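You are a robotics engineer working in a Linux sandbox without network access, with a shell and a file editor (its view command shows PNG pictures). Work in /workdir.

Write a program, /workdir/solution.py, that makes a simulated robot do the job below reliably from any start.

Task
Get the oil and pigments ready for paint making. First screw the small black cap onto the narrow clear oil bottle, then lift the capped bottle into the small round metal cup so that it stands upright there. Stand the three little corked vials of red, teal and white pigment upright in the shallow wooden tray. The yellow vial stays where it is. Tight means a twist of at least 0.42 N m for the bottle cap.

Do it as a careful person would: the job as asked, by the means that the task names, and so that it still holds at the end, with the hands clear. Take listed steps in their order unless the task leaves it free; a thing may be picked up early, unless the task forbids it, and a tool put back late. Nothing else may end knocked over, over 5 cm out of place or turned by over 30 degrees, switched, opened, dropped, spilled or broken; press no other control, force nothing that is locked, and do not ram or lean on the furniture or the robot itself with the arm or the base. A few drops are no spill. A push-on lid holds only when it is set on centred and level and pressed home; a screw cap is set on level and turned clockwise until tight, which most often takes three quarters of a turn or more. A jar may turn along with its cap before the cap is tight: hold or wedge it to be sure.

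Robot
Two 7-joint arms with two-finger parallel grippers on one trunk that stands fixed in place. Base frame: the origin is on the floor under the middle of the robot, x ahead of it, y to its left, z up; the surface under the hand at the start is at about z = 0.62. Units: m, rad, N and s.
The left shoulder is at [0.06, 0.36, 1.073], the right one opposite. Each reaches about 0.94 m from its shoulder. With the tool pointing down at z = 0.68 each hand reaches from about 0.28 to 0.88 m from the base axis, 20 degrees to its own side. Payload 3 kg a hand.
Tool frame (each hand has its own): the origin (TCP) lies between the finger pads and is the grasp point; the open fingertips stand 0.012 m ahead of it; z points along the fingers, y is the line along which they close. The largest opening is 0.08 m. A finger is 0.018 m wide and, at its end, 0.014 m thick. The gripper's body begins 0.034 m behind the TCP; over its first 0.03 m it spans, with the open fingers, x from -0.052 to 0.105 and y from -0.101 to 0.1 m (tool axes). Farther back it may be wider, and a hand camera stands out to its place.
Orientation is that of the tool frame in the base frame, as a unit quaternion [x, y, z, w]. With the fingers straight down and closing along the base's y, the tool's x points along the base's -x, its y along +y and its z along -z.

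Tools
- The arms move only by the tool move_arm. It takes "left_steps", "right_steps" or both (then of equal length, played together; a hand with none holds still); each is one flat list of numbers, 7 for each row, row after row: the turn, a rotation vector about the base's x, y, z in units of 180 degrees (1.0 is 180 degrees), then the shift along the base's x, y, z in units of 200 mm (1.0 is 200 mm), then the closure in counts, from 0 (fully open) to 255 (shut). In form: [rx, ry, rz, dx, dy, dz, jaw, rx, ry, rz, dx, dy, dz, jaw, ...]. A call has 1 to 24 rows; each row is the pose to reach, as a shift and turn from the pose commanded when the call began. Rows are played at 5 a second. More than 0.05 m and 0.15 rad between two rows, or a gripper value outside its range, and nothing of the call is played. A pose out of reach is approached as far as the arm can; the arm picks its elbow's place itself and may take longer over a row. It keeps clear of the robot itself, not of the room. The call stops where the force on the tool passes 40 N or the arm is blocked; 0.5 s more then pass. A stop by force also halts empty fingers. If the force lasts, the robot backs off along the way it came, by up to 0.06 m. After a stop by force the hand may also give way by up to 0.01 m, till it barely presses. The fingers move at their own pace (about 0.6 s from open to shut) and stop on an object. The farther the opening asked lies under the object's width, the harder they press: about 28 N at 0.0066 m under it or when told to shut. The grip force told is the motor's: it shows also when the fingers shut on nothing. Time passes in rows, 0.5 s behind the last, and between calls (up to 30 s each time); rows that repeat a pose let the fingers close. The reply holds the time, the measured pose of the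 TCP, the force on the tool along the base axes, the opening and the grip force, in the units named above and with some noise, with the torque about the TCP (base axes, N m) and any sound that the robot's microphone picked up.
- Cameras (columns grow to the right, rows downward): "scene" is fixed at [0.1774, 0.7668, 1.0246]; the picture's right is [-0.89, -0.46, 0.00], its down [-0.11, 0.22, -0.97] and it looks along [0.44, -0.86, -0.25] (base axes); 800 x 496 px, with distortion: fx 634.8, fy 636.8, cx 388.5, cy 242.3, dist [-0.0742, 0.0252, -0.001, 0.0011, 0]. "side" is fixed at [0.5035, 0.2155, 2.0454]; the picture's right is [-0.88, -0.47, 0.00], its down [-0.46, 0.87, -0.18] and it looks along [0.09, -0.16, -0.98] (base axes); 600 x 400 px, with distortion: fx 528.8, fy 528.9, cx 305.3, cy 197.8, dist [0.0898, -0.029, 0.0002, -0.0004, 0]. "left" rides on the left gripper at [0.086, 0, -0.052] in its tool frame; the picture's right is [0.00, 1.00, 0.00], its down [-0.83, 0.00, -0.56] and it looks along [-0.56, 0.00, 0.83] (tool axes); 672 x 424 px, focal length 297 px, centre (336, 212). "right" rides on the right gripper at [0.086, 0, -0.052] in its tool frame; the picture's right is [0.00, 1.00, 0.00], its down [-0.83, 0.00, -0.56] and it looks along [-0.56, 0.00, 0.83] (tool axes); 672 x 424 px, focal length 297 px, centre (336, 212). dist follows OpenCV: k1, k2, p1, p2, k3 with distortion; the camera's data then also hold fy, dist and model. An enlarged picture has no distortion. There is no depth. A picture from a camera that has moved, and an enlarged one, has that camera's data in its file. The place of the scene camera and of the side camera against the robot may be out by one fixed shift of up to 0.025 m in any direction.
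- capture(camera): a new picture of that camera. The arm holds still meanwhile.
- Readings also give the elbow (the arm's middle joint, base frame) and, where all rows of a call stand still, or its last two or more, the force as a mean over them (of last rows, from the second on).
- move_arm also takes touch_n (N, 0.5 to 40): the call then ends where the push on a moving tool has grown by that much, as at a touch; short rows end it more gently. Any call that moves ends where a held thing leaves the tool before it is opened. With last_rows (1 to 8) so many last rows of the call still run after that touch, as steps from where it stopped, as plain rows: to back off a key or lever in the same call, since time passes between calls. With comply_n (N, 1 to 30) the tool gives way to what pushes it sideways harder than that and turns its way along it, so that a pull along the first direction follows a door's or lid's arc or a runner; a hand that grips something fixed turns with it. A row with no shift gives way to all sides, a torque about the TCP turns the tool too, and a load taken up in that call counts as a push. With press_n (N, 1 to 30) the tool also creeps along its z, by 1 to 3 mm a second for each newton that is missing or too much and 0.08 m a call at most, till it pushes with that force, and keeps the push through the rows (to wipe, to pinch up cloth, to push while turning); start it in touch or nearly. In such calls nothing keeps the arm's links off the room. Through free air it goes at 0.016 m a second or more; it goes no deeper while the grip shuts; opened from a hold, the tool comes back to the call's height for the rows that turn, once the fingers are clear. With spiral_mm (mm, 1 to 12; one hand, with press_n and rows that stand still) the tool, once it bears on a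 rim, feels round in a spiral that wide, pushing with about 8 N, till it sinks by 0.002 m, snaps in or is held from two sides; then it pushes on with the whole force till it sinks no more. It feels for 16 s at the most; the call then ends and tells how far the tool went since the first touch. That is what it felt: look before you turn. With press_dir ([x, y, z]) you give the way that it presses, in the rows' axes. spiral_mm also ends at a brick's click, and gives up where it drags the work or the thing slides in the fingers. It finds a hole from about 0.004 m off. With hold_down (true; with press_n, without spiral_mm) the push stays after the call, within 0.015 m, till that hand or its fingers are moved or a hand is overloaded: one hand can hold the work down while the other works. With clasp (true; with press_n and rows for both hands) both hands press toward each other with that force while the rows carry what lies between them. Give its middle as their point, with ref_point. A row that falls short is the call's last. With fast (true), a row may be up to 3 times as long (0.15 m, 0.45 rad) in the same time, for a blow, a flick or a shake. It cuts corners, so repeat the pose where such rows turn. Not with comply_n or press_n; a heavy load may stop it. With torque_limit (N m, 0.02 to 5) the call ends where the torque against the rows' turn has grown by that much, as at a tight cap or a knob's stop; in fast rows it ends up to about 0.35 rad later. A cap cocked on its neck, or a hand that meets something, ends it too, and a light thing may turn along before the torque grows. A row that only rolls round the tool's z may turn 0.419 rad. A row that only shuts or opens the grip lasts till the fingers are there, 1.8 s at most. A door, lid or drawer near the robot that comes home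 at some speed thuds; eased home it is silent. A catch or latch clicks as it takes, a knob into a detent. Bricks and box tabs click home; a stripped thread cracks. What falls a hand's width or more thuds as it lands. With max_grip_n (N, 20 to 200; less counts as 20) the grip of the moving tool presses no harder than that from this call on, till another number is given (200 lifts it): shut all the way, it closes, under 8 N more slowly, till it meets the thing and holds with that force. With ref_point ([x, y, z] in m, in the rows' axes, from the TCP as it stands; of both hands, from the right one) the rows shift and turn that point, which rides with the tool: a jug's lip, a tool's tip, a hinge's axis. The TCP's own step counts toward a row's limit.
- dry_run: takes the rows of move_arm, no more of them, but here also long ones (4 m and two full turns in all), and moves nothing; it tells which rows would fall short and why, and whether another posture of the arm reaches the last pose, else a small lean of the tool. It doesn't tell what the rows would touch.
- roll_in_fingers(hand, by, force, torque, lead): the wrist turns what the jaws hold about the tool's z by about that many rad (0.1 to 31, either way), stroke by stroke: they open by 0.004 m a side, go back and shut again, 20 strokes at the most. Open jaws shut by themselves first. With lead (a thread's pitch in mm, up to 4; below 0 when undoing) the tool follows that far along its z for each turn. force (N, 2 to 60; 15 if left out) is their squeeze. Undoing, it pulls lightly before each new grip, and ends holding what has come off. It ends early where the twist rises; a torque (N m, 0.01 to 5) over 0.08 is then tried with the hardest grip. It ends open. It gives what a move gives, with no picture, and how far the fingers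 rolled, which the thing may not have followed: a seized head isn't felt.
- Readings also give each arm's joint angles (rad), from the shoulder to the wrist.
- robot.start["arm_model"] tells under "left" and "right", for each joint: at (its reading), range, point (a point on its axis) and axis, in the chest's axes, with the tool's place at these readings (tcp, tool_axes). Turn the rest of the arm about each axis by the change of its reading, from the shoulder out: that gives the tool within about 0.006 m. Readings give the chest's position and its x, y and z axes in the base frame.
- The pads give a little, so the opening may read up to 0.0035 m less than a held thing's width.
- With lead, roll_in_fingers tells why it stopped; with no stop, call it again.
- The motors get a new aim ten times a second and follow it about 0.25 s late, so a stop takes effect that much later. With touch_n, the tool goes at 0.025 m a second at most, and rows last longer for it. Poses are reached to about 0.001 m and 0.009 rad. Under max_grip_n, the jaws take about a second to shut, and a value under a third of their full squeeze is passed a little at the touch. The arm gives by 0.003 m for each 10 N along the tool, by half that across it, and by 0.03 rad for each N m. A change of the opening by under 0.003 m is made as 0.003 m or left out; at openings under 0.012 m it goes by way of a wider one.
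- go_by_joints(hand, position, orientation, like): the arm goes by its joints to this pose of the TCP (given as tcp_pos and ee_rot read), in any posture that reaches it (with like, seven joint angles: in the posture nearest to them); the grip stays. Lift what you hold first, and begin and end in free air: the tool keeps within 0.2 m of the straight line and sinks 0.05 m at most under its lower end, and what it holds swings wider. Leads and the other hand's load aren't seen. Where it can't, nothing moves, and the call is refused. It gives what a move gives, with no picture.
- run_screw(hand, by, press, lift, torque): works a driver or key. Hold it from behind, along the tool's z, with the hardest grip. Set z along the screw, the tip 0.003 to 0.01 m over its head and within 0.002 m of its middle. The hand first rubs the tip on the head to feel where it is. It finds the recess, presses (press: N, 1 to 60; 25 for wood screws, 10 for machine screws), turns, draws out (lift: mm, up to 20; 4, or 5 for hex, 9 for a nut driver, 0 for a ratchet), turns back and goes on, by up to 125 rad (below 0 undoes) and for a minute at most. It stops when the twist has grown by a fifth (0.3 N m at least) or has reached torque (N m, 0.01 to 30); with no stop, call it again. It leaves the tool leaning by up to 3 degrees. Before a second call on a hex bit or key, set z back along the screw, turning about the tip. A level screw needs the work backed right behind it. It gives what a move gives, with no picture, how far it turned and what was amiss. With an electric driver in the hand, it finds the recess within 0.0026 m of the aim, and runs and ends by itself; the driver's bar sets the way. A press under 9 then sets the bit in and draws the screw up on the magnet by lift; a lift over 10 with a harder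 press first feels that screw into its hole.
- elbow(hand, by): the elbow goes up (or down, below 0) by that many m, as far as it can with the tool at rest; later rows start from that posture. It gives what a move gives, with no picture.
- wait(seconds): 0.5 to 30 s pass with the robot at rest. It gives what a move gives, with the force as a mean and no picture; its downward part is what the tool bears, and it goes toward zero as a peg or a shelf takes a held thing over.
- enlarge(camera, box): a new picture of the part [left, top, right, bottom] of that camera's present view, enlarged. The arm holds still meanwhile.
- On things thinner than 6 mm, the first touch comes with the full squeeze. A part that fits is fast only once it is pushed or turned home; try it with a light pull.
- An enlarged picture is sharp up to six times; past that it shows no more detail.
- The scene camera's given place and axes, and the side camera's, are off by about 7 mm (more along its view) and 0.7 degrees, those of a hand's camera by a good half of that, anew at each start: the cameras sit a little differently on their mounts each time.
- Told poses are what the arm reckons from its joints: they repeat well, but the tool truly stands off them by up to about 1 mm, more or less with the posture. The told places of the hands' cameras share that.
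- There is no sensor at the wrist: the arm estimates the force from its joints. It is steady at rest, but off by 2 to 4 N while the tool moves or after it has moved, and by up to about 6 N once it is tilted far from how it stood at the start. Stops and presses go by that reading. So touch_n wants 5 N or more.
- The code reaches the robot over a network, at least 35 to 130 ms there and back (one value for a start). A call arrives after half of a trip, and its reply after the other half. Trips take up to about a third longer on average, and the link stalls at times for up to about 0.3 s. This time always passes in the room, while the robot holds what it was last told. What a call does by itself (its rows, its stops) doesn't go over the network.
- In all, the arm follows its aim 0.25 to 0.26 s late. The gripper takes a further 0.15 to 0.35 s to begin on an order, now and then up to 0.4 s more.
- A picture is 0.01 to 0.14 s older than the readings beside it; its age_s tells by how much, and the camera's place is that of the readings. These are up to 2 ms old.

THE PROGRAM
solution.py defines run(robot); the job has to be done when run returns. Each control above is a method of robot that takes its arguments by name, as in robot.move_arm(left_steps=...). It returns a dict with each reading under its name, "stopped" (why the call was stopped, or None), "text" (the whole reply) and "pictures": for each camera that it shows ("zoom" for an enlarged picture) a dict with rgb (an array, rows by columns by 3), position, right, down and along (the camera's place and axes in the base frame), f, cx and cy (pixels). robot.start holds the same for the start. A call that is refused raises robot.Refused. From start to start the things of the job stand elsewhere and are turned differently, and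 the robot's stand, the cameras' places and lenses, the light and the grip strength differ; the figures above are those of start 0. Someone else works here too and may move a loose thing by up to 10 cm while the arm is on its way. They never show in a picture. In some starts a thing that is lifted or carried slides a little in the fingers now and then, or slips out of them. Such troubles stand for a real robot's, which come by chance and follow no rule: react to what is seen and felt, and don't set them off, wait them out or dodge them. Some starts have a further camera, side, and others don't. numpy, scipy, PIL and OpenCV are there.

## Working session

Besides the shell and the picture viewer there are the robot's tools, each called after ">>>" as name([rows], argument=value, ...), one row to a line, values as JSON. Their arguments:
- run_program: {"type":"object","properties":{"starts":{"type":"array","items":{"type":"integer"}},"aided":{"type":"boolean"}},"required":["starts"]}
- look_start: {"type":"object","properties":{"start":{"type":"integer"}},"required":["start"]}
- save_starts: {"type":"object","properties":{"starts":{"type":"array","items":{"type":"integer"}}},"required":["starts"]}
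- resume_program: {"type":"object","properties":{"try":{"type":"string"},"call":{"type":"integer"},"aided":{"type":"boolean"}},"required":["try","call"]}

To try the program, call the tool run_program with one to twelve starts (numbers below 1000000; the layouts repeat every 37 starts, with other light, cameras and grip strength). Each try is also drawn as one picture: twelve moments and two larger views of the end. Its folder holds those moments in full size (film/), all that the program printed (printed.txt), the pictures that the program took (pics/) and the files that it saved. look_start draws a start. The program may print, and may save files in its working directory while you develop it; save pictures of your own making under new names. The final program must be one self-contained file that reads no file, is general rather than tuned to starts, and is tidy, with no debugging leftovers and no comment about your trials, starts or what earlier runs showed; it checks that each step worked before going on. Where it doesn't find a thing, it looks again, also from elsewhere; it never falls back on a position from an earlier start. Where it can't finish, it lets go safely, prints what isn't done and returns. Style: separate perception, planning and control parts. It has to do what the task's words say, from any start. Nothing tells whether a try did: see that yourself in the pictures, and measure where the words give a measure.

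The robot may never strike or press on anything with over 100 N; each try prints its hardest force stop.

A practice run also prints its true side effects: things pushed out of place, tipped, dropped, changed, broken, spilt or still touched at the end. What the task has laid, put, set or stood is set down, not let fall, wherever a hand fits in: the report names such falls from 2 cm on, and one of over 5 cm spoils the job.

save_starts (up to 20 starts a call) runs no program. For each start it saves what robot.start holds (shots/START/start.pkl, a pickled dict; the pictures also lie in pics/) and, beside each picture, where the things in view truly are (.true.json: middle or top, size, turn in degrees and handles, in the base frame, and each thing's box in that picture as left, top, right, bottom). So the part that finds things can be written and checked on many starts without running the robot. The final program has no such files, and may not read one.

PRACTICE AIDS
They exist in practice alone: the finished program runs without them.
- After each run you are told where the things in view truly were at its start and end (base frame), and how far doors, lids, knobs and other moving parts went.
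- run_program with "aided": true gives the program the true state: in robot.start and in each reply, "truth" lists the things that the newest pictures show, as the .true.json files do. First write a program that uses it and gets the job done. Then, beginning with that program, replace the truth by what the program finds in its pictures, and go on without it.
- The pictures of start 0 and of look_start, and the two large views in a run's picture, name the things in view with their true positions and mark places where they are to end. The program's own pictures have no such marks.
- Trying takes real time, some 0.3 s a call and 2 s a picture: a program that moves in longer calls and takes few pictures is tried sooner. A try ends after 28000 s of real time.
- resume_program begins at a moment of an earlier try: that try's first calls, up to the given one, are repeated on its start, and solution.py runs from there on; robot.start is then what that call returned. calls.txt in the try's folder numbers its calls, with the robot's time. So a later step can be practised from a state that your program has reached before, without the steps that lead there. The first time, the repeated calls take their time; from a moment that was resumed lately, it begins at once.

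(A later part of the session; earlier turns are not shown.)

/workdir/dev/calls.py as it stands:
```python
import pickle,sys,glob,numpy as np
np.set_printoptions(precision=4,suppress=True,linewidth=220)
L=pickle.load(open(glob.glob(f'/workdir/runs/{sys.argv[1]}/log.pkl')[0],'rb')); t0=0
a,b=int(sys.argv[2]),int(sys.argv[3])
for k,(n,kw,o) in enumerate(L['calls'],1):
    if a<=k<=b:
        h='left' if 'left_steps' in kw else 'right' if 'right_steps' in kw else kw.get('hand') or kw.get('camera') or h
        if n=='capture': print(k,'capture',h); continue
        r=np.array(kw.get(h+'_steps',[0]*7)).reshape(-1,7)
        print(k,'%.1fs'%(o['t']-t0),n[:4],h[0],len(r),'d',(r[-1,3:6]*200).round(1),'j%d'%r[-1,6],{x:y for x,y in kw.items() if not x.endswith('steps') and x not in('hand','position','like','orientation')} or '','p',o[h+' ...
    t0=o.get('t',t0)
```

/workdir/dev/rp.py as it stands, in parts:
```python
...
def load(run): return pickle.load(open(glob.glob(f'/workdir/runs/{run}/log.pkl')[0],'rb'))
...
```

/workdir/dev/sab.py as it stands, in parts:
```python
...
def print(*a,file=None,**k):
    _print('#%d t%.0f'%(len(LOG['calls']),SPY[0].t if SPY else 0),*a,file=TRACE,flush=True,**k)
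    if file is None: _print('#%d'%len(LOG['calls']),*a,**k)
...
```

```bash
cd /workdir; head -c 6000 runs/031_start18/trace.txt; python3 dev/calls.py 031_start18 40 90
```

```text
#17 t21 hold_bottle bottle right tilt-88 [0.422 0.179 0.688] c2.5
#30 t65 pick cap left tilt0 [0.56  0.06  0.634] c0.4
#41 t87 SAB dropped cap [0.56  0.06  0.762]
#41 t87 Trouble: the cap slipped out of the fingers
#51 t106 overview
#52 t106   v16 cap found [0.496 0.117 0.628] [0. 0. 1.]
#53 t106 pick bottle left tilt0 [0.424 0.183 0.781] c0.2
#62 t128 set_down left [0.532 0.237 0.62 ]
#64 t132    height -0.1
#67 t135 hold_bottle bottle left tilt-88 [0.529 0.24  0.688] c0.2
#73 t148 Trouble: the hand touched something on the way to the bottle
#77 t156 overview
#79 t156 hold_bottle bottle left tilt-88 [0.529 0.24  0.688] c2.2
#85 t168 Trouble: the hand touched something on the way to the bottle
#89 t176 overview
#91 t176 hold_bottle bottle left tilt-88 [0.529 0.24  0.688] c4.2
#97 t189 Trouble: the hand touched something on the way to the bottle
#101 t197 overview
#103 t197 hold_bottle bottle left tilt-88 [0.529 0.24  0.688] c6.2
#109 t209 Trouble: the hand touched something on the way to the bottle
#113 t217 overview
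#115 t217 hold_bottle bottle left tilt-88 [0.528 0.24  0.688] c8.2
#121 t230 Trouble: the hand touched something on the way to the bottle
#125 t239 overview
#127 t239 hold_bottle bottle left tilt-88 [0.529 0.24  0.688] c10.2
#133 t252 Trouble: the hand touched something on the way to the bottle
#137 t260 overview
#139 t260 hold_bottle bottle left tilt-88 [0.529 0.24  0.688] c12.2
#145 t272 Trouble: the hand touched something on the way to the bottle
#149 t280 overview
#151 t280 hold_bottle bottle left tilt-88 [0.529 0.24  0.688] c14.2
#157 t292 Trouble: the hand touched something on the way to the bottle
#161 t300 overview
#163 t300 hold_bottle bottle left tilt-88 [0.529 0.24  0.688] c16.2
#169 t312 Trouble: the hand touched something on the way to the bottle
#173 t320 overview
#175 t320 hold_bottle bottle left tilt-88 [0.529 0.24  0.688] c18.2
#181 t332 Trouble: the hand touched something on the way to the bottle
#185 t340 overview
#187 t340 hold_bottle bottle left tilt-88 [0.529 0.24  0.688] c20.2
#193 t353 Trouble: the hand touched something on the way to the bottle
#197 t361 overview
#199 t361 hold_bottle bottle left tilt-88 [0.529 0.24  0.688] c22.2
#205 t374 Trouble: the hand touched something on the way to the bottle
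#209 t382 overview
#211 t382 hold_bottle bottle left tilt-88 [0.529 0.24  0.688] c24.2
#217 t394 Trouble: the hand touched something on the way to the bottle
#221 t402 pick white right tilt0 [ 0.578 -0.161  0.655] c0.0
#235 t420 set_down right [ 0.697 -0.153  0.625]
#238 t426    height -0.2
#241 t429 pick teal right tilt0 [ 0.474 -0.158  0.655] c0.0
#256 t450 set_down right [ 0.736 -0.166  0.625]
#259 t457    height -0.6
#262 t460 pick red right tilt0 [ 0.398 -0.057  0.655] c0.0
#280 t485 set_down right [ 0.743 -0.109  0.625]
#282 t490    height -0.5
#285 t493 overview
#289 t498 Not done: the cap is not tight on the bottle
#289 t498 Not done: the bottle does not stand in the cup
#289 t498 END views 81 sim 498 real 1834
40 1.3s move l 3 d [0. 0. 0.] j63  p [0.5599, 0.0597, 0.762] F [-1.3, 0.5, 0.4] T [-0.15, -0.05, -0.2] op 0.0599 
41 1.6s move l 1 d [0. 0. 0.] j255  p [0.5599, 0.0597, 0.762] F [-1.3, 0.5, 0.4] T [-0.15, -0.04, -0.2] op 0.0 
42 1.1s move l 1 d [0. 0. 0.] j216  p [0.5599, 0.0597, 0.762] F [-1.3, 0.5, 0.3] T [-0.15, -0.03, -0.19] op 0.012 
43 1.2s go_b l 1 d [0 0 0] j0  p [0.5593, 0.0594, 0.8322] F [-1.5, 0.3, 0.5] T [-0.1, -0.1, 0.01] op 0.012 
44 2.6s go_b l 1 d [0 0 0] j0  p [0.5412, 0.2099, 1.0164] F [-0.5, -0.8, -0.6] T [0.1, -0.13, 0.07] op 0.012 
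45 2.7s go_b l 1 d [0 0 0] j0  p [0.4194, 0.3402, 1.08] F [1.4, 0.8, 0.7] T [-0.13, -0.05, 0.14] op 0.012 
46 1.1s move r 1 d [0. 0. 0.] j15  p [0.4204, 0.1782, 0.688] F [-2.2, -2.7, 1.8] T [-0.46, 0.13, 0.18] op 0.075 
47 1.4s move r 4 d [-27.  -46.9   0. ] j15  p [0.3936, 0.1318, 0.688] F [-1.5, -2.8, 2.4] T [-0.25, 0.48, 0.15] op 0.075 
48 2.8s move r 11 d [  1.3  -0.4 150. ] j15  p [0.3947, 0.1314, 0.8384] F [-1.5, -1.7, 1.1] T [-0.22, 0.3, 0.04] op 0.075 
49 2.1s go_b r 1 d [0 0 0] j0  p [0.3987, 0.0442, 0.9184] F [0.2, -1.9, 1.9] T [-0.25, 0.37, 0.38] op 0.075 
50 2.0s go_b r 1 d [0 0 0] j0  p [0.4094, -0.1272, 0.9752] F [0.7, -1.4, 1.1] T [0.07, 0.08, 0.18] op 0.075 
51 2.1s go_b r 1 d [0 0 0] j0  p [0.4198, -0.3407, 1.0798] F [0.6, -0.6, 0.3] T [0.02, 0.08, 0.0] op 0.075 
52 capture left
53 capture right
54 11.5s go_b l 1 d [0 0 0] j0  p [0.4246, 0.1823, 0.8552] F [0.4, 1.1, -0.6] T [-0.31, -0.14, 0.12] op 0.012 
55 1.2s move l 1 d [0. 0. 0.] j102  p [0.4245, 0.1825, 0.8554] F [0.4, 1.1, -0.6] T [-0.3, -0.16, 0.12] op 0.0481 
56 capture left
57 3.8s move l 13 d [  0.4  -0.2 -75. ] j102 {'touch_n': 10} p [0.4242, 0.1826, 0.7809] F [1.1, -0.8, -0.4] T [0.08, -0.03, 0.07] op 0.0481 
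58 capture left
59 1.9s move l 1 d [0. 0. 0.] j255  p [0.4243, 0.1827, 0.781] F [1.3, -0.6, -0.4] T [0.05, 0.0, 0.09] op 0.0279 
60 1.6s move l 3 d [ 0.  0. 30.] j255  p [0.4237, 0.1825, 0.8108] F [2.5, 0.8, -2.8] T [-0.12, 0.11, 0.12] op 0.0279 
61 2.1s move l 7 d [107.7  54.6   0. ] j255  p [0.5329, 0.2374, 0.8109] F [-0.1, -0.8, -1.5] T [0.07, -0.19, 0.15] op 0.0279 
62 capture left
63 1.9s move l 5 d [  0.   0. -20.] j255 {'touch_n': 7} p [0.5317, 0.237, 0.7908] F [0.3, 0.5, -3.1] T [-0.22, 0.09, 0.23] op 0.0279 
64 2.6s move l 21 d [  0.   0. -30.] j255 {'touch_n': 5} p [0.5318, 0.237, 0.7809] F [1.5, -0.7, -2.2] T [0.0, 0.09, -0.04] op 0.0279 stopped in row 10 (left hand): the force on the tool changed by as much as 
65 1.1s move l 1 d [0. 0. 0.] j127  p [0.5319, 0.237, 0.7811] F [1.6, -0.9, 0.3] T [0.03, 0.11, -0.01] op 0.0401 
66 1.8s move l 6 d [ 0.2 -0.  75.1] j127  p [0.5315, 0.2371, 0.8557] F [0.0, 1.2, -1.0] T [-0.14, -0.02, 0.15] op 0.0401 
67 capture left
68 2.3s go_b l 1 d [0 0 0] j0  p [0.5311, 0.2371, 1.0065] F [0.5, -0.5, 0.1] T [-0.05, -0.06, -0.05] op 0.0401 
69 2.3s go_b l 1 d [0 0 0] j0  p [0.4192, 0.1984, 0.8818] F [0.4, -0.1, 0.1] T [-0.04, 0.03, -0.03] op 0.0401 
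70 2.4s go_b l 1 d [0 0 0] j0  p [0.4877, 0.276, 0.8383] F [0.2, 1.2, 0.4] T [-0.19, -0.07, -0.16] op 0.0401 
71 1.2s move l 1 d [0. 0. 0.] j0  p [0.4876, 0.2758, 0.8382] F [0.1, 0.7, 0.6] T [-0.16, -0.08, -0.1] op 0.08 
72 capture left
73 4.5s move l 24 d [  -0.4    0.1 -138.5] j0 {'touch_n': 10} p [0.4867, 0.2749, 0.7564] F [0.1, 0.9, 1.5] T [-0.16, 0.15, -0.04] op 0.08 stopped in row 16 (left hand): the arm was blocked; the commanded pose is n
74 1.8s move l 6 d [ 0.3  0.3 81.6] j0  p [0.487, 0.2757, 0.8383] F [0.0, 1.1, 2.0] T [0.13, 0.12, -0.03] op 0.08 
75 1.5s go_b l 1 d [0 0 0] j0  p [0.4859, 0.2759, 0.9077] F [1.5, 2.6, 0.7] T [-0.01, 0.03, -0.18] op 0.08 
76 2.4s go_b l 1 d [0 0 0] j0  p [0.399, 0.2194, 0.977] F [1.6, -0.4, -0.3] T [-0.06, 0.16, -0.17] op 0.08 
77 2.3s go_b l 1 d [0 0 0] j0  p [0.4205, 0.3402, 1.0805] F [-0.3, -0.5, 0.5] T [-0.2, -0.15, 0.0] op 0.08 
78 capture left
79 capture right
80 3.7s go_b l 1 d [0 0 0] j0  p [0.3987, 0.2187, 0.9778] F [2.8, -0.6, 0.6] T [-0.05, 0.16, -0.21] op 0.08 
81 2.3s go_b l 1 d [0 0 0] j0  p [0.487, 0.2758, 0.9079] F [-0.1, 2.2, 2.2] T [0.07, 0.12, -0.15] op 0.08 
82 1.3s go_b l 1 d [0 0 0] j0  p [0.4868, 0.2756, 0.8377] F [-0.8, 1.8, 2.5] T [-0.09, 0.04, 0.09] op 0.08 
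83 0.8s move l 1 d [0. 0. 0.] j0  p [0.4868, 0.2754, 0.838] F [-0.9, 1.9, 2.5] T [-0.09, 0.03, 0.09] op 0.08 
84 capture left
85 4.1s move l 24 d [  -0.2   -0.1 -138.5] j0 {'touch_n': 10} p [0.4868, 0.2751, 0.7644] F [-1.1, 1.4, 1.2] T [-0.27, 0.13, 0.22] op 0.08 stopped in row 14 (left hand): the arm was blocked; the commanded pose is n
86 1.6s move l 5 d [-0.3  0.2 73.6] j0  p [0.487, 0.2751, 0.8384] F [1.1, 1.3, 0.3] T [-0.07, 0.01, -0.16] op 0.08 
87 1.5s go_b l 1 d [0 0 0] j0  p [0.4873, 0.2748, 0.9087] F [-0.3, 1.8, 0.0] T [-0.21, -0.11, -0.02] op 0.08 
88 2.4s go_b l 1 d [0 0 0] j0  p [0.399, 0.2188, 0.9779] F [1.5, 0.4, 0.0] T [-0.1, 0.12, -0.26] op 0.08 
89 2.4s go_b l 1 d [0 0 0] j0  p [0.4197, 0.3407, 1.0803] F [-0.5, 0.7, -1.1] T [-0.08, -0.33, 0.12] op 0.08 
90 capture left
```

```bash
cd /workdir; cat parts/2_planning.py | sed -n 1,420p
```

```text
# ======================================================================================
# Planning: kinematics and clearances
# ======================================================================================

def hand_balls(opening):
    """Balls (x, y, z, radius) in the tool frame that cover the hand; the first six are the fingers."""
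    fingers = [(0.0, side * (opening / 2 + out), z, radius) for side in (-1, 1)
               for out, z, radius in ((0.007, 0.004, 0.0105), (0.009, -0.009, 0.012), (0.013, -0.024, 0.015))]
    palm = [(0.0, y, -0.056, 0.025) for y in np.linspace(-0.083, 0.083, 9)]
    body = [(0.0, y, -0.088, 0.035) for y in np.linspace(-0.072, 0.072, 5)]
    box = [(-0.044, y, z, 0.012) for y in (-0.014, 0.0, 0.014) for z in (-0.054, -0.074)]
    camera = [(0.096, y, z, 0.012) for y in (-0.006, 0.006) for z in (-0.059, -0.073)]
    camera += [(0.08, 0.0, -0.077, 0.017), (0.055, 0.0, -0.088, 0.017)]
    return np.array(fingers + palm + body + box + camera)


def thing_balls(shape):
    """Balls in a thing's own frame that cover it while it is carried."""
    radius, small = shape.radius, min(0.008, shape.height / 2)
    around = np.linspace(0, 2 * np.pi, 12 if radius > 0.02 else 6, endpoint=False)
    foot = [((radius - small) * np.cos(a), (radius - small) * np.sin(a), small, small) for a in around]
    return np.array(foot + [(0.0, 0.0, z, radius) for z in np.arange(radius, 0.8 * shape.height, radius)])


def placed(balls, pos, rot):
    return pos[..., None, :] + balls[:, :3] @ np.swapaxes(rot, -1, -2)


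class Arm:
    """Kinematics of one arm, for many postures at once."""
    STRAIGHT_ELBOW = 0.42
    LIMIT_MARGIN = 0.1

    def __init__(self, start, hand):
        model, chest = start["arm_model"][hand], np.array(start["chest position"])
        self.hand = hand
        self.zero = np.array(model["at"])
        self.low, self.high = np.array(model["range"], float).T
        self.low[3] = self.STRAIGHT_ELBOW
        self.points = np.array(model["point"]) + chest
        self.axes = unit(np.array(model["axis"], float))
        self.tcp = np.array(model["tcp"]) + chest
        self.tool = Rotation.from_matrix(np.array(model["tool_axes"]).T).as_matrix()
        self.cross = np.cross(np.eye(3), self.axes[:, None])
        self.links, self.link_centres, self.link_radii = map(np.array, zip(*self._link_balls()))
        self.rest = self.natural(np.array([0.42, 0.34 * SIDE[hand], 1.08]), tool_rotation(-0.5 * SIDE[hand], 0.0))[0]

    def _link_balls(self):
        shoulder, upper, elbow, wrist, flange = self.points[[0, 2, 3, 4, 6]]
        fore = self.axes[4] * np.sign(self.axes[4] @ (wrist - elbow))
        along = self.tool[:, 2]
        out = unit(flange - wrist - ((flange - wrist) @ along) * along)
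        side, knuckle = np.cross(out, along), wrist + 0.088 * out
        return ([(2, shoulder + (upper - shoulder) * k, 0.075) for k in (0.35, 0.7)]
                + [(3, elbow + self.axes[3] * k, 0.075) for k in (-0.05, 0.05)]
                + [(3, wrist - fore * k, 0.07) for k in (0.37, 0.30)]
                + [(4, wrist - fore * back + side * aside, radius) for back, aside, radius in (
                    (0.23, 0.0, 0.068), (0.17, 0.045, 0.063), (0.12, 0.085, 0.048), (0.06, 0.09, 0.05),
                    (0.0, 0.08, 0.064))]
                + [(5, wrist, 0.062), (5, knuckle - 0.035 * along, 0.061), (5, knuckle + 0.015 * along, 0.059),
                   (6, knuckle + 0.07 * along, 0.054), (6, knuckle + 0.085 * along + 0.06 * self.tool[:, 1], 0.034)])

    def _frames(self, joints):
        rot, shift = np.eye(3), np.zeros(3)
        rots, shifts = [], []
        for j in range(7):
            angle = (joints[..., j] - self.zero[j])[..., None, None]
            turned = rot @ (np.eye(3) + np.sin(angle) * self.cross[j]
                            + (1 - np.cos(angle)) * (self.cross[j] @ self.cross[j]))
            rot, shift = turned, shift + (rot - turned) @ self.points[j]
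            rots.append(rot)
            shifts.append(shift)
        return np.stack(rots, -3), np.stack(shifts, -2)

    def _pose(self, rots, shifts):
        return rots[..., 6, :, :] @ self.tcp + shifts[..., 6, :], rots[..., 6, :, :] @ self.tool

    def pose(self, joints):
        return self._pose(*self._frames(joints))

    def link_balls(self, joints):
        rots, shifts = self._frames(joints)
        return (rots[..., self.links, :, :] @ self.link_centres[..., None])[..., 0] + shifts[..., self.links, :]

    def balls(self, joints, opening):
        """The whole arm and its hand in one posture, as rows of (x, y, z, radius)."""
        hand = hand_balls(opening)
        return np.vstack([np.c_[self.link_balls(joints), self.link_radii],
                          np.c_[placed(hand, *self.pose(joints)), hand[:, 3]]])

    def solve(self, pos, rot, joints, rounds):
        """Least joint motion toward the poses, as the arm's controller does it: joints and whether they got there."""
        low, high = self.low + self.LIMIT_MARGIN, self.high - self.LIMIT_MARGIN
        for done in range(rounds + 1):
            rots, shifts = self._frames(joints)
            at, facing = self._pose(rots, shifts)
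            error = np.concatenate([pos - at, 0.3 * turn_between(facing, rot)], -1)
            if done == rounds or norm(error).max() < 1e-4:
                break
            axes = (rots @ self.axes[..., None])[..., 0]
            points = (rots @ self.points[..., None])[..., 0] + shifts
            columns = np.concatenate([np.cross(axes, at[..., None, :] - points), 0.3 * axes], -1)
            for _ in range(2):
                normal = np.swapaxes(columns, -1, -2) @ columns + 1e-4 * np.eye(6)
                step = (columns @ np.linalg.solve(normal, error[..., None]))[..., 0]
                columns = columns * ~((joints <= low) & (step < 0) | (joints >= high) & (step > 0))[..., None]
            step *= 0.3 / np.maximum(np.abs(step).max(-1, keepdims=True), 0.3)
            joints = np.clip(joints + step, np.minimum(low, joints), np.maximum(high, joints))
        return joints, norm(error) < 0.001

    def natural(self, pos, rot, twist=0.0):
        """Elbow-up postures for the poses, sought from the given twist of the forearm."""
        toward = pos - 0.2 * rot[..., 2] - self.points[0]
        joints = np.tile([0.0, 0.6, 0.0, 1.7, twist, 0.85, 0.0], pos.shape[:-1] + (1,))
        joints[..., 0] = np.arctan2(toward[..., 1], toward[..., 0]) * np.sign(self.axes[0, 2])
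        across = (np.swapaxes(self.pose(joints)[1], -1, -2) @ rot)[..., :2, 1]
        roll = np.arctan2(-across[..., 0], across[..., 1]) * np.sign(self.axes[6] @ self.tool[:, 2])
        middle = (self.low[6] + self.high[6]) / 2
        joints[..., 6] = np.clip((roll - middle + np.pi) % (2 * np.pi) + middle - np.pi, self.low[6], self.high[6])
        return self.solve(pos, rot, joints, 30)

    def follow(self, joints, pos, rot):
        """Postures along paths of poses (path, step), and which paths can be followed."""
        postures, reached = [], True
        for k in range(pos.shape[1]):
            joints, there = self.solve(pos[:, k], rot[:, k], joints, 4)
            postures.append(joints)
            reached = reached & there
        return np.stack(postures, 1), reached

    def strain(self, joints):
        """Cost of being near a joint's end or near full stretch."""
        room = np.minimum(joints - self.low, self.high - joints)
        return 2 * (np.clip(1 - room / 0.45, 0, None) ** 2).sum(-1)


def box_gap(points, low, high):
    out = np.maximum(np.subtract(low, points), np.subtract(points, high))
    return norm(np.maximum(out, 0)) + np.minimum(out.max(-1), 0)


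def cylinder_gap(points, radius, bottom, top):
    flat = np.stack([np.hypot(points[..., 0], points[..., 1]), points[..., 2]], -1)
    return box_gap(flat, (-1.0, bottom), (radius, top))


def thing_gap(thing, points):
    local = thing.local(points)
    if thing.shape is TRAY:
        inner = TRAY_HALF - TRAY_WALL
        return np.maximum(box_gap(local, (*-TRAY_HALF, -1.0), (*TRAY_HALF, TRAY_HEIGHT)),
                          -box_gap(local, (*-inner, TRAY_FLOOR), (*inner, 1.0)))
    return np.min([cylinder_gap(local, *part) for part in thing.shape.stack], axis=0)


def room_gap(bench, points):
    """Distance to the fixed surroundings. What lies beside and behind the bench counts as solid."""
    x, y, z = np.moveaxis(points, -1, 0)
    inside = np.minimum(bench.high[0] - x, np.minimum(y - bench.low[1], bench.high[1] - y))
    gaps = [np.hypot(np.maximum(inside + 0.06, 0), np.maximum(z - BENCH_Z - 0.33, 0)), inside + 0.19,
            cylinder_gap(points, 0.12, 0.0, 1.3), box_gap(points, (-1.0, -0.4, 0.0), (0.2, 0.4, 0.75))]
    gaps += [box_gap(points, (*low, 0.0), (*high, BENCH_Z + 0.23)) for low, high in bench.clutter]
    if bench.fan is not None:
        local = points - (*bench.fan, BENCH_Z)
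        head = np.r_[-FAN_HEAD_AHEAD * unit(bench.fan), FAN_HEAD_HEIGHT]
        gaps += [cylinder_gap(local, FAN_FOOT, 0.0, 0.035), cylinder_gap(local, 0.07, 0.0, FAN_HEAD_HEIGHT),
                 norm(local - head) - FAN_HEAD - 0.01]
    return np.min(gaps, axis=0)


def risk(gap):
    """Cost of passing something at that distance."""
    return np.where(gap < 0, np.inf, 3 * np.clip(1 - gap / 0.025, 0, None) ** 2)


@dataclass
class Space:
    """What one arm has to keep clear of: the room, the loose things, the other arm and the grasps that failed.

    The balls that cover the fingers are on the large side; a snug space gives up that margin at the tray's walls.
    """
    arm: Arm
    joints: np.ndarray
    bench: Bench
    things: list
    other_arm: np.ndarray
    tried: tuple = ()
    snug: bool = False

    def without(self, *names):
        return replace(self, things=[thing for thing in self.things if thing.name not in names])

    def gap(self, centres, radii):
        other = self.other_arm
        squares = (centres ** 2).sum(-1)[..., None] - 2 * centres @ other[:, :3].T + (other[:, :3] ** 2).sum(-1)
        gaps = [room_gap(self.bench, centres), (np.sqrt(np.abs(squares)) - other[:, 3]).min(-1)]
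        gaps += [thing_gap(thing, centres) + 0.005 * (self.snug and thing.shape is TRAY) for thing in self.things]
        return (np.min(gaps, axis=0) - radii).min(-1)

    def hand_gap(self, pos, rot, opening):
        balls = hand_balls(opening)
        centres = placed(balls, pos, rot)
        over_bench = (centres[..., 6:, 2] - balls[6:, 3]).min(-1) - BENCH_Z
        return np.minimum(self.gap(centres, balls[:, 3]), 2 * over_bench)

    def link_gap(self, joints):
        centres, radii = self.arm.link_balls(joints), self.arm.link_radii
        return np.minimum(self.gap(centres, radii), 2 * ((centres[..., 2] - radii).min(-1) - BENCH_Z))

    def arm_gap(self, joints, opening):
        return np.minimum(self.link_gap(joints), self.hand_gap(*self.arm.pose(joints), opening))

    def path_cost(self, joints, pos, rot, opening):
        """Cost of following paths of poses from the given postures, and the postures on the way."""
        postures, reached = self.arm.follow(joints, pos, rot)
        gap = np.minimum(self.link_gap(postures), self.hand_gap(pos, rot, opening)).min(1)
        return np.where(reached, risk(gap) + self.arm.strain(postures).max(1), np.inf), postures

    def repeat_cost(self, pos, rot):
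        """Cost of poses that are like those of grasps that failed."""
        return sum(2 * (norm(pos - grasp.pos) < 0.015) * (norm(turn_between(rot, grasp.rot)) < 0.6)
                   for grasp in self.tried if grasp.hand == self.arm.hand)

    def allows(self, positions, rot, opening):
        """Whether the tool can go from where it is through the positions, keeping that orientation."""
        corners = np.vstack([self.arm.pose(self.joints)[0], positions])
        path = np.vstack([np.linspace(*leg, 5)[1:] for leg in zip(corners, corners[1:])])
        return np.isfinite(self.path_cost(self.joints[None], path[None], np.tile(rot, (1, len(path), 1, 1)), opening)[0][0])

    def stand_cost(self, pos, rot, opening, way_out, twist=0.0):
        """Cost of standing at each pose and leaving it by the offsets way_out, and the postures for it."""
        path = pos[:, None] + np.concatenate([np.zeros_like(way_out[..., :1, :]), way_out], -2)
        rots = np.repeat(rot[:, None], path.shape[1], 1)
        cost, postures = np.full(len(pos), np.inf), np.zeros(path.shape[:2] + (7,))
        live = np.flatnonzero(norm(pos - 0.2 * rot[..., 2] - self.arm.points[0]) < 0.85)
        live = live[self.hand_gap(path[live], rots[live], opening).min(1) > 0]
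        if len(live):
            joints, reached = self.arm.natural(pos[live], rot[live], twist)
            live, joints = live[reached], joints[reached]
        if len(live):
            cost[live], postures[live] = self.path_cost(joints, path[live], rots[live], opening)
        return cost, postures


# ======================================================================================
# Planning: grips, routes and places
# ======================================================================================

HEADINGS = np.radians(np.arange(-180, 180, 15.0))
HOVER = 0.075
RISE = np.outer([0.02, 0.045, HOVER], UP)
FINGERTIP = np.array([0.009, 0.0, 0.012])
WIDEST, FINGER_PLAY, RELEASE_PLAY = 0.08, 0.02, 0.01
HOLD_TILT, HOLD_HEIGHT, HOLD_SHORT = np.radians(-88), 0.068, 0.004
HOLD_STANDOFF, HOLD_RISE = 0.055, 0.15
BENCH_HEIGHTS, OPEN_BOTTLE_HEIGHTS = (0.0, 0.045, 0.08), (0.0,)
LIFT_STEPS = 4
LONGEST_SLIDE, SHORT_STRETCH = 0.035, 0.03
STROKE = np.radians(90)


@dataclass
class Grip:
    """How the fingers lie on a thing: the tool's tilt in degrees, and the TCP's offset from the grip point.

    A fallen thing is set down with the tool's tilt changed by swing; endwise takes it by its two ends.
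    A width is given where it isn't the usual one, and play is how much wider the fingers come down.
    """
    tilt: float
    higher: float = 0.0
    short: float = 0.0
    swing: float = 0.0
    width: float = None
    endwise: bool = False
    play: float = FINGER_PLAY

    @property
    def price(self):
        return 1.5 * (self.tilt / 45) ** 2 + 0.3 * (self.tilt != 0) + (self.short / 0.005) ** 2 + 2 * (self.play < FINGER_PLAY)

    def poses(self, points, headings):
        rot = tool_rotation(headings, np.full(len(headings), np.radians(self.tilt)))
        return points + self.higher * UP - self.short * unit(rot[..., 2] * (1, 1, 0)), rot


@dataclass
class Load:
    """A thing in the fingers, in the tool frame. It is set down upright, or else with the tool at set_tilt."""
    held: Thing
    width: float
    set_tilt: float = None

    @property
    def up(self):
        return self.held.axis if self.set_tilt is None else UP @ tool_rotation(0.0, np.radians(self.set_tilt))

    @property
    def sole(self):
        return self.held.sole(self.up)

    def balls(self):
        balls = thing_balls(self.held.shape)
        return np.c_[placed(balls, self.held.pos, self.held.rot), balls[:, 3]]

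    def hanging(self, pos, rot):
        """The held thing after it has slid down until the fingertips only just hold its top."""
        thing = self.held.carried_to(pos, rot)
        top, fingertips = 2 * thing.middle[2] - thing.sole()[2], pos[2] - np.abs(rot[2]) @ FINGERTIP
        slide = min(top - fingertips - 0.004, thing.sole()[2] - BENCH_Z)
        return replace(thing, pos=thing.pos - slide * UP).seen_from(pos, rot)


@dataclass
class Grasp:
    """A tool pose on a thing, the arm's postures from there along its way out, and what the hand then holds."""
    hand: str
    pos: np.ndarray
    rot: np.ndarray
    postures: np.ndarray
    cost: float
    load: Load
    opening: float = WIDEST


@dataclass
class Goal:
    """Places for a thing's foot with their costs, and the heights over the bench at which it may travel."""
    feet: np.ndarray
    costs: np.ndarray
    heights: tuple


@dataclass
class Route:
    """Tool poses from the lift to above the place, and the place of the thing's foot."""
    pos: np.ndarray
    rot: np.ndarray
    foot: np.ndarray
    cost: float


@dataclass
class Capping:
    """One hand's hold on the bottle, and the other hand's grasp on the cap with its place on the neck."""
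    hold: Grasp
    grasp: Grasp
    cost: float


def cheapest(costs, count):
    order = np.argsort(costs, axis=None)[:count]
    return order[np.isfinite(costs.ravel()[order])]


def best_of(options, count):
    """The cheapest plan among the first few of the (cost, plan) pairs; or None."""
    return min(islice(options, count), key=lambda option: option[0], default=(np.inf, None))[1]


def grips_for(shape, fingertips=False):
    """The grips with which a thing may be taken, the plainest first."""
    if shape is CAP:
        return [Grip(0)]
    if shape is VIAL:
        plain = [Grip(0), Grip(15), Grip(-15), Grip(-28, 0.003, 0.002), Grip(-38, 0.005, 0.004), Grip(38, 0.005, 0.004),
                 Grip(-50, 0.005)]
        far = [Grip(tilt, 0.009, 0.007) for tilt in (-38, 38, -47)]
        by_cork = [Grip(tilt, 0.022, short, width=2 * VIAL.stack[1][0]) for short in (0.007, 0.01) for tilt in (-38, 40)]
        return plain + (far + by_cork) * fingertips
    tilts = (0,) * (shape is OPEN_BOTTLE) + (15, -15, 30, -30, 45, -45, 60, -60)
    return [Grip(tilt) for tilt in tilts] + [Grip(-48, 0.002, 0.005), Grip(-48, 0.004, 0.008)]


def righting_grips(shape):
    """The grips with which a fallen thing may be given a quarter turn toward upright."""
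    if shape is CAP:
        return [Grip(30, swing=-80), Grip(-48, swing=80)]
    if shape is VIAL:
        return [Grip(30, swing=-90), Grip(20, swing=-82), Grip(-45, swing=85)]
    return [Grip(0, HOLD_SHORT, swing=-90)]


def shifting_grips(thing):
    """The grips with which a fallen thing may be laid elsewhere as it is."""
    tilts = (0, 15, -15, 30, -30, -45)
    across = [Grip(tilt, 0.004 * (thing.grip_width > 0.05)) for tilt in tilts]
    grips = across + [Grip(tilt, width=VIAL.height, endwise=True) for tilt in tilts if thing.shape is VIAL]
    return grips + [replace(grip, play=0.006) for grip in grips]


def plan_grasps(space, thing, grip):
    """The ways to take a thing with that grip, best first."""
    along = np.arctan2(thing.axis[1], thing.axis[0]) + grip.endwise * np.pi / 2
    along = along + np.array([0, np.pi])[[grip.swing >= 0, grip.swing <= 0]]
    outward, width = thing.pos - space.arm.points[0], grip.width or thing.grip_width
    pos, rot = grip.poses(thing.middle if grip.endwise else thing.grip_point,
                          along if thing.lying else np.r_[HEADINGS, np.arctan2(outward[1], outward[0])])
    pos[:, 2] = np.maximum(pos[:, 2], thing.sole()[2] + np.abs(rot[:, 2]) @ FINGERTIP + 0.0015)
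    opening = min(width + grip.play, WIDEST)
    cost, postures = space.without(thing.name).stand_cost(pos, rot, opening, RISE)
    cost = cost + grip.price + 0.03 * postures[:, 0, 6] ** 2 + space.repeat_cost(pos, rot)
    set_tilt = grip.tilt + grip.swing if grip.swing or not thing.upright else None
    return [Grasp(space.arm.hand, pos[k], rot[k], postures[k], cost[k],
                  Load(thing.seen_from(pos[k], rot[k]), width, set_tilt), opening) for k in cheapest(cost, len(cost))]


def place_poses(load, rot, feet):
    """Tool poses that set the load down on each foot, in every heading: positions, rotations, feet."""
    rots = np.tile(yawed(HEADINGS) @ aligning(rot @ load.up) @ rot, (len(feet), 1, 1))
    feet = np.repeat(feet, len(HEADINGS), 0)
    return feet - rots @ load.sole, rots, feet


def plan_route(space, grasps, goal, heading_costs=0.0):
    """The cheapest way to the goal from one of the grasps, which all hold their load alike: (grasp, route), or None."""
    load = grasps[0].load
    space, width = space.without(load.held.name), load.width
    pos, rot, feet = place_poses(load, grasps[0].rot, goal.feet)
    cost, postures = space.stand_cost(pos, rot, width + RELEASE_PLAY, RISE)
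    cost = cost + np.repeat(goal.costs, len(HEADINGS)) + heading_costs
```

```bash
cd /workdir; ls runs/031_start18 runs/031_start18/film; python3 - <<'E'
import pickle
L=pickle.load(open('runs/031_start18/log.pkl','rb'))
for k in (70,72,73,85,97,109):
    n,kw,o=L['calls'][k-1]
    print(k,n,o.get('text','')[:900]); print(o.get('left_joint angles'),o.get('left_elbow'),o.get('right_joint angles'))
print(L.keys())
E
```

```text
runs/031_start18:
calls.txt
film
film.png
log.pkl
pics
printed.txt
solution.py
trace.txt

runs/031_start18/film:
00_0s.png
01_47s.png
02_69s.png
03_88s.png
04_117s.png
05_148s.png
06_183s.png
07_230s.png
08_287s.png
09_338s.png
10_417s.png
11_499s.png
70 go_by_joints t: 142.4
left_tcp_pos: [0.4877, 0.276, 0.8383]
left_ee_rot: [0.677, -0.246, 0.652, 0.236]
left_force: [0.2, 1.2, 0.4]
left_ft_torque: [-0.19, -0.07, -0.16]
left_opening: 0.0401
left_gripper_force: 0.1
left_joint angles: [-0.197, 0.452, 0.017, 2.733, 2.267, 1.557, -0.04]
left_elbow: [0.2691, 0.4002, 1.3211]
right_tcp_pos: [0.4199, -0.34, 1.0799]
right_ee_rot: [-0.246, 0.969, 0.001, -0.001]
right_force: [1.7, -1.4, 0.8]
right_ft_torque: [0.18, 0.06, -0.04]
right_opening: 0.075
right_gripper_force: 0.0
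right_joint angles: [0.058, -0.593, -0.002, 2.616, 0.002, 1.121, -0.442]
right_elbow: [-0.0482, -0.3659, 1.381]
chest position: [0.0, 0.0, 1.073]
chest axes: [[1.0, 0.0, -0.0001], [0.0, 1.0, -0.0001], [0.0001, 0.0001, 1.0]]
[-0.197, 0.452, 0.017, 2.733, 2.267, 1.557, -0.04] [0.2691, 0.4002, 1.3211] [0.058, -0.593, -0.002, 2.616, 0.002, 1.121, -0.442]
72 capture taken
None None None
73 move_arm t: 148.1
left_tcp_pos: [0.4867, 0.2749, 0.7564]
left_ee_rot: [0.677, -0.246, 0.653, 0.236]
left_force: [0.1, 0.9, 1.5]
left_ft_torque: [-0.16, 0.15, -0.04]
left_opening: 0.08
left_gripper_force: 0.1
left_joint angles: [-0.206, 0.766, 0.007, 2.573, 2.243, 1.653, -0.157]
left_elbow: [0.333, 0.417, 1.2438]
right_tcp_pos: [0.4198, -0.3401, 1.0799]
right_ee_rot: [-0.246, 0.969, 0.001, -0.001]
right_force: [0.8, -1.1, 0.8]
right_ft_torque: [0.08, -0.13, -0.08]
right_opening: 0.075
right_gripper_force: 0.0
right_joint angles: [0.058, -0.593, -0.002, 2.616, 0.002, 1.121, -0.442]
right_elbow: [-0.0482, -0.3659, 1.381]
left joints allow a turn about the tool's z of: [4.014, -2.443]
the left forearm leant on something, up to 17 N
chest position: [-0.0001, -0.0001, 1.073]
chest axes: [[1.0, 0.0, 0.0], [0.0, 1.0, 0.0], [0.0, 0.0, 1.0]]
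stops so far: 1
stopped in row 16 (left hand): the arm was blocke
[-0.206, 0.766, 0.007, 2.573, 2.243, 1.653, -0.157] [0.333, 0.417, 1.2438] [0.058, -0.593, -0.002, 2.616, 0.002, 1.121, -0.442]
85 move_arm t: 168.3
left_tcp_pos: [0.4868, 0.2751, 0.7644]
left_ee_rot: [0.674, -0.247, 0.654, 0.238]
left_force: [-1.1, 1.4, 1.2]
left_ft_torque: [-0.27, 0.13, 0.22]
left_opening: 0.08
left_gripper_force: 0.0
left_joint angles: [-0.195, 0.74, -0.002, 2.587, 2.241, 1.655, -0.147]
left_elbow: [0.329, 0.4139, 1.2509]
right_tcp_pos: [0.4198, -0.3401, 1.0799]
right_ee_rot: [-0.246, 0.969, 0.001, -0.001]
right_force: [1.4, -1.3, 1.0]
right_ft_torque: [0.19, -0.01, 0.15]
right_opening: 0.075
right_gripper_force: 0.0
right_joint angles: [0.058, -0.593, -0.002, 2.616, 0.002, 1.121, -0.442]
right_elbow: [-0.0482, -0.3659, 1.381]
left joints allow a turn about the tool's z of: [4.014, -2.269]
the left forearm leant on something, up to 11 N
chest position: [-0.0001, -0.0001, 1.073]
chest axes: [[1.0, 0.0, 0.0], [0.0, 1.0, 0.0], [0.0, 0.0, 1.0]]
stops so far: 2
stopped in row 14 (left hand): the arm was blocke
[-0.195, 0.74, -0.002, 2.587, 2.241, 1.655, -0.147] [0.329, 0.4139, 1.2509] [0.058, -0.593, -0.002, 2.616, 0.002, 1.121, -0.442]
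97 move_arm t: 188.7
left_tcp_pos: [0.4866, 0.2751, 0.7587]
left_ee_rot: [0.676, -0.246, 0.653, 0.236]
left_force: [-0.4, 2.3, 1.6]
left_ft_torque: [-0.03, 0.1, -0.08]
left_opening: 0.08
left_gripper_force: 0.1
left_joint angles: [-0.202, 0.757, 0.003, 2.578, 2.243, 1.653, -0.154]
left_elbow: [0.3309, 0.4152, 1.2458]
right_tcp_pos: [0.4197, -0.3401, 1.0799]
right_ee_rot: [-0.245, 0.969, 0.001, -0.001]
right_force: [0.8, -0.4, 0.7]
right_ft_torque: [0.09, 0.0, 0.08]
right_opening: 0.075
right_gripper_force: 0.2
right_joint angles: [0.058, -0.593, -0.003, 2.616, 0.002, 1.121, -0.442]
right_elbow: [-0.0482, -0.3659, 1.381]
left joints allow a turn about the tool's z of: [4.014, -2.443]
the left forearm leant on something, up to 19 N
chest position: [-0.0001, -0.0001, 1.073]
chest axes: [[1.0, 0.0, 0.0], [0.0, 1.0, 0.0], [0.0, 0.0, 1.0]]
stops so far: 3
stopped in row 15 (left hand): the arm was blocked
[-0.202, 0.757, 0.003, 2.578, 2.243, 1.653, -0.154] [0.3309, 0.4152, 1.2458] [0.058, -0.593, -0.003, 2.616, 0.002, 1.121, -0.442]
109 move_arm t: 209.4
left_tcp_pos: [0.4861, 0.2747, 0.7588]
left_ee_rot: [0.675, -0.246, 0.654, 0.237]
left_force: [0.0, -0.4, 1.2]
left_ft_torque: [-0.05, 0.06, 0.15]
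left_opening: 0.08
left_gripper_force: 0.1
left_joint angles: [-0.201, 0.759, 0.002, 2.576, 2.241, 1.658, -0.154]
left_elbow: [0.3318, 0.4149, 1.2451]
right_tcp_pos: [0.4198, -0.3401, 1.0799]
right_ee_rot: [-0.245, 0.969, 0.002, -0.001]
right_force: [1.0, -0.8, 0.3]
right_ft_torque: [0.06, 0.02, 0.24]
right_opening: 0.075
right_gripper_force: 0.0
right_joint angles: [0.058, -0.593, -0.003, 2.616, 0.002, 1.121, -0.442]
right_elbow: [-0.0482, -0.3659, 1.381]
left joints allow a turn about the tool's z of: [4.014, -2.443]
the left forearm leant on something, up to 19 N
chest position: [-0.0001, -0.0001, 1.073]
chest axes: [[1.0, 0.0, 0.0], [0.0, 1.0, 0.0], [0.0, 0.0, 1.0]]
stops so far: 4
stopped in row 15 (left hand): the arm was blocke
[-0.201, 0.759, 0.002, 2.576, 2.241, 1.658, -0.154] [0.3318, 0.4149, 1.2451] [0.058, -0.593, -0.003, 2.616, 0.002, 1.121, -0.442]
dict_keys(['views', 'calls', 'start', 'real'])
```

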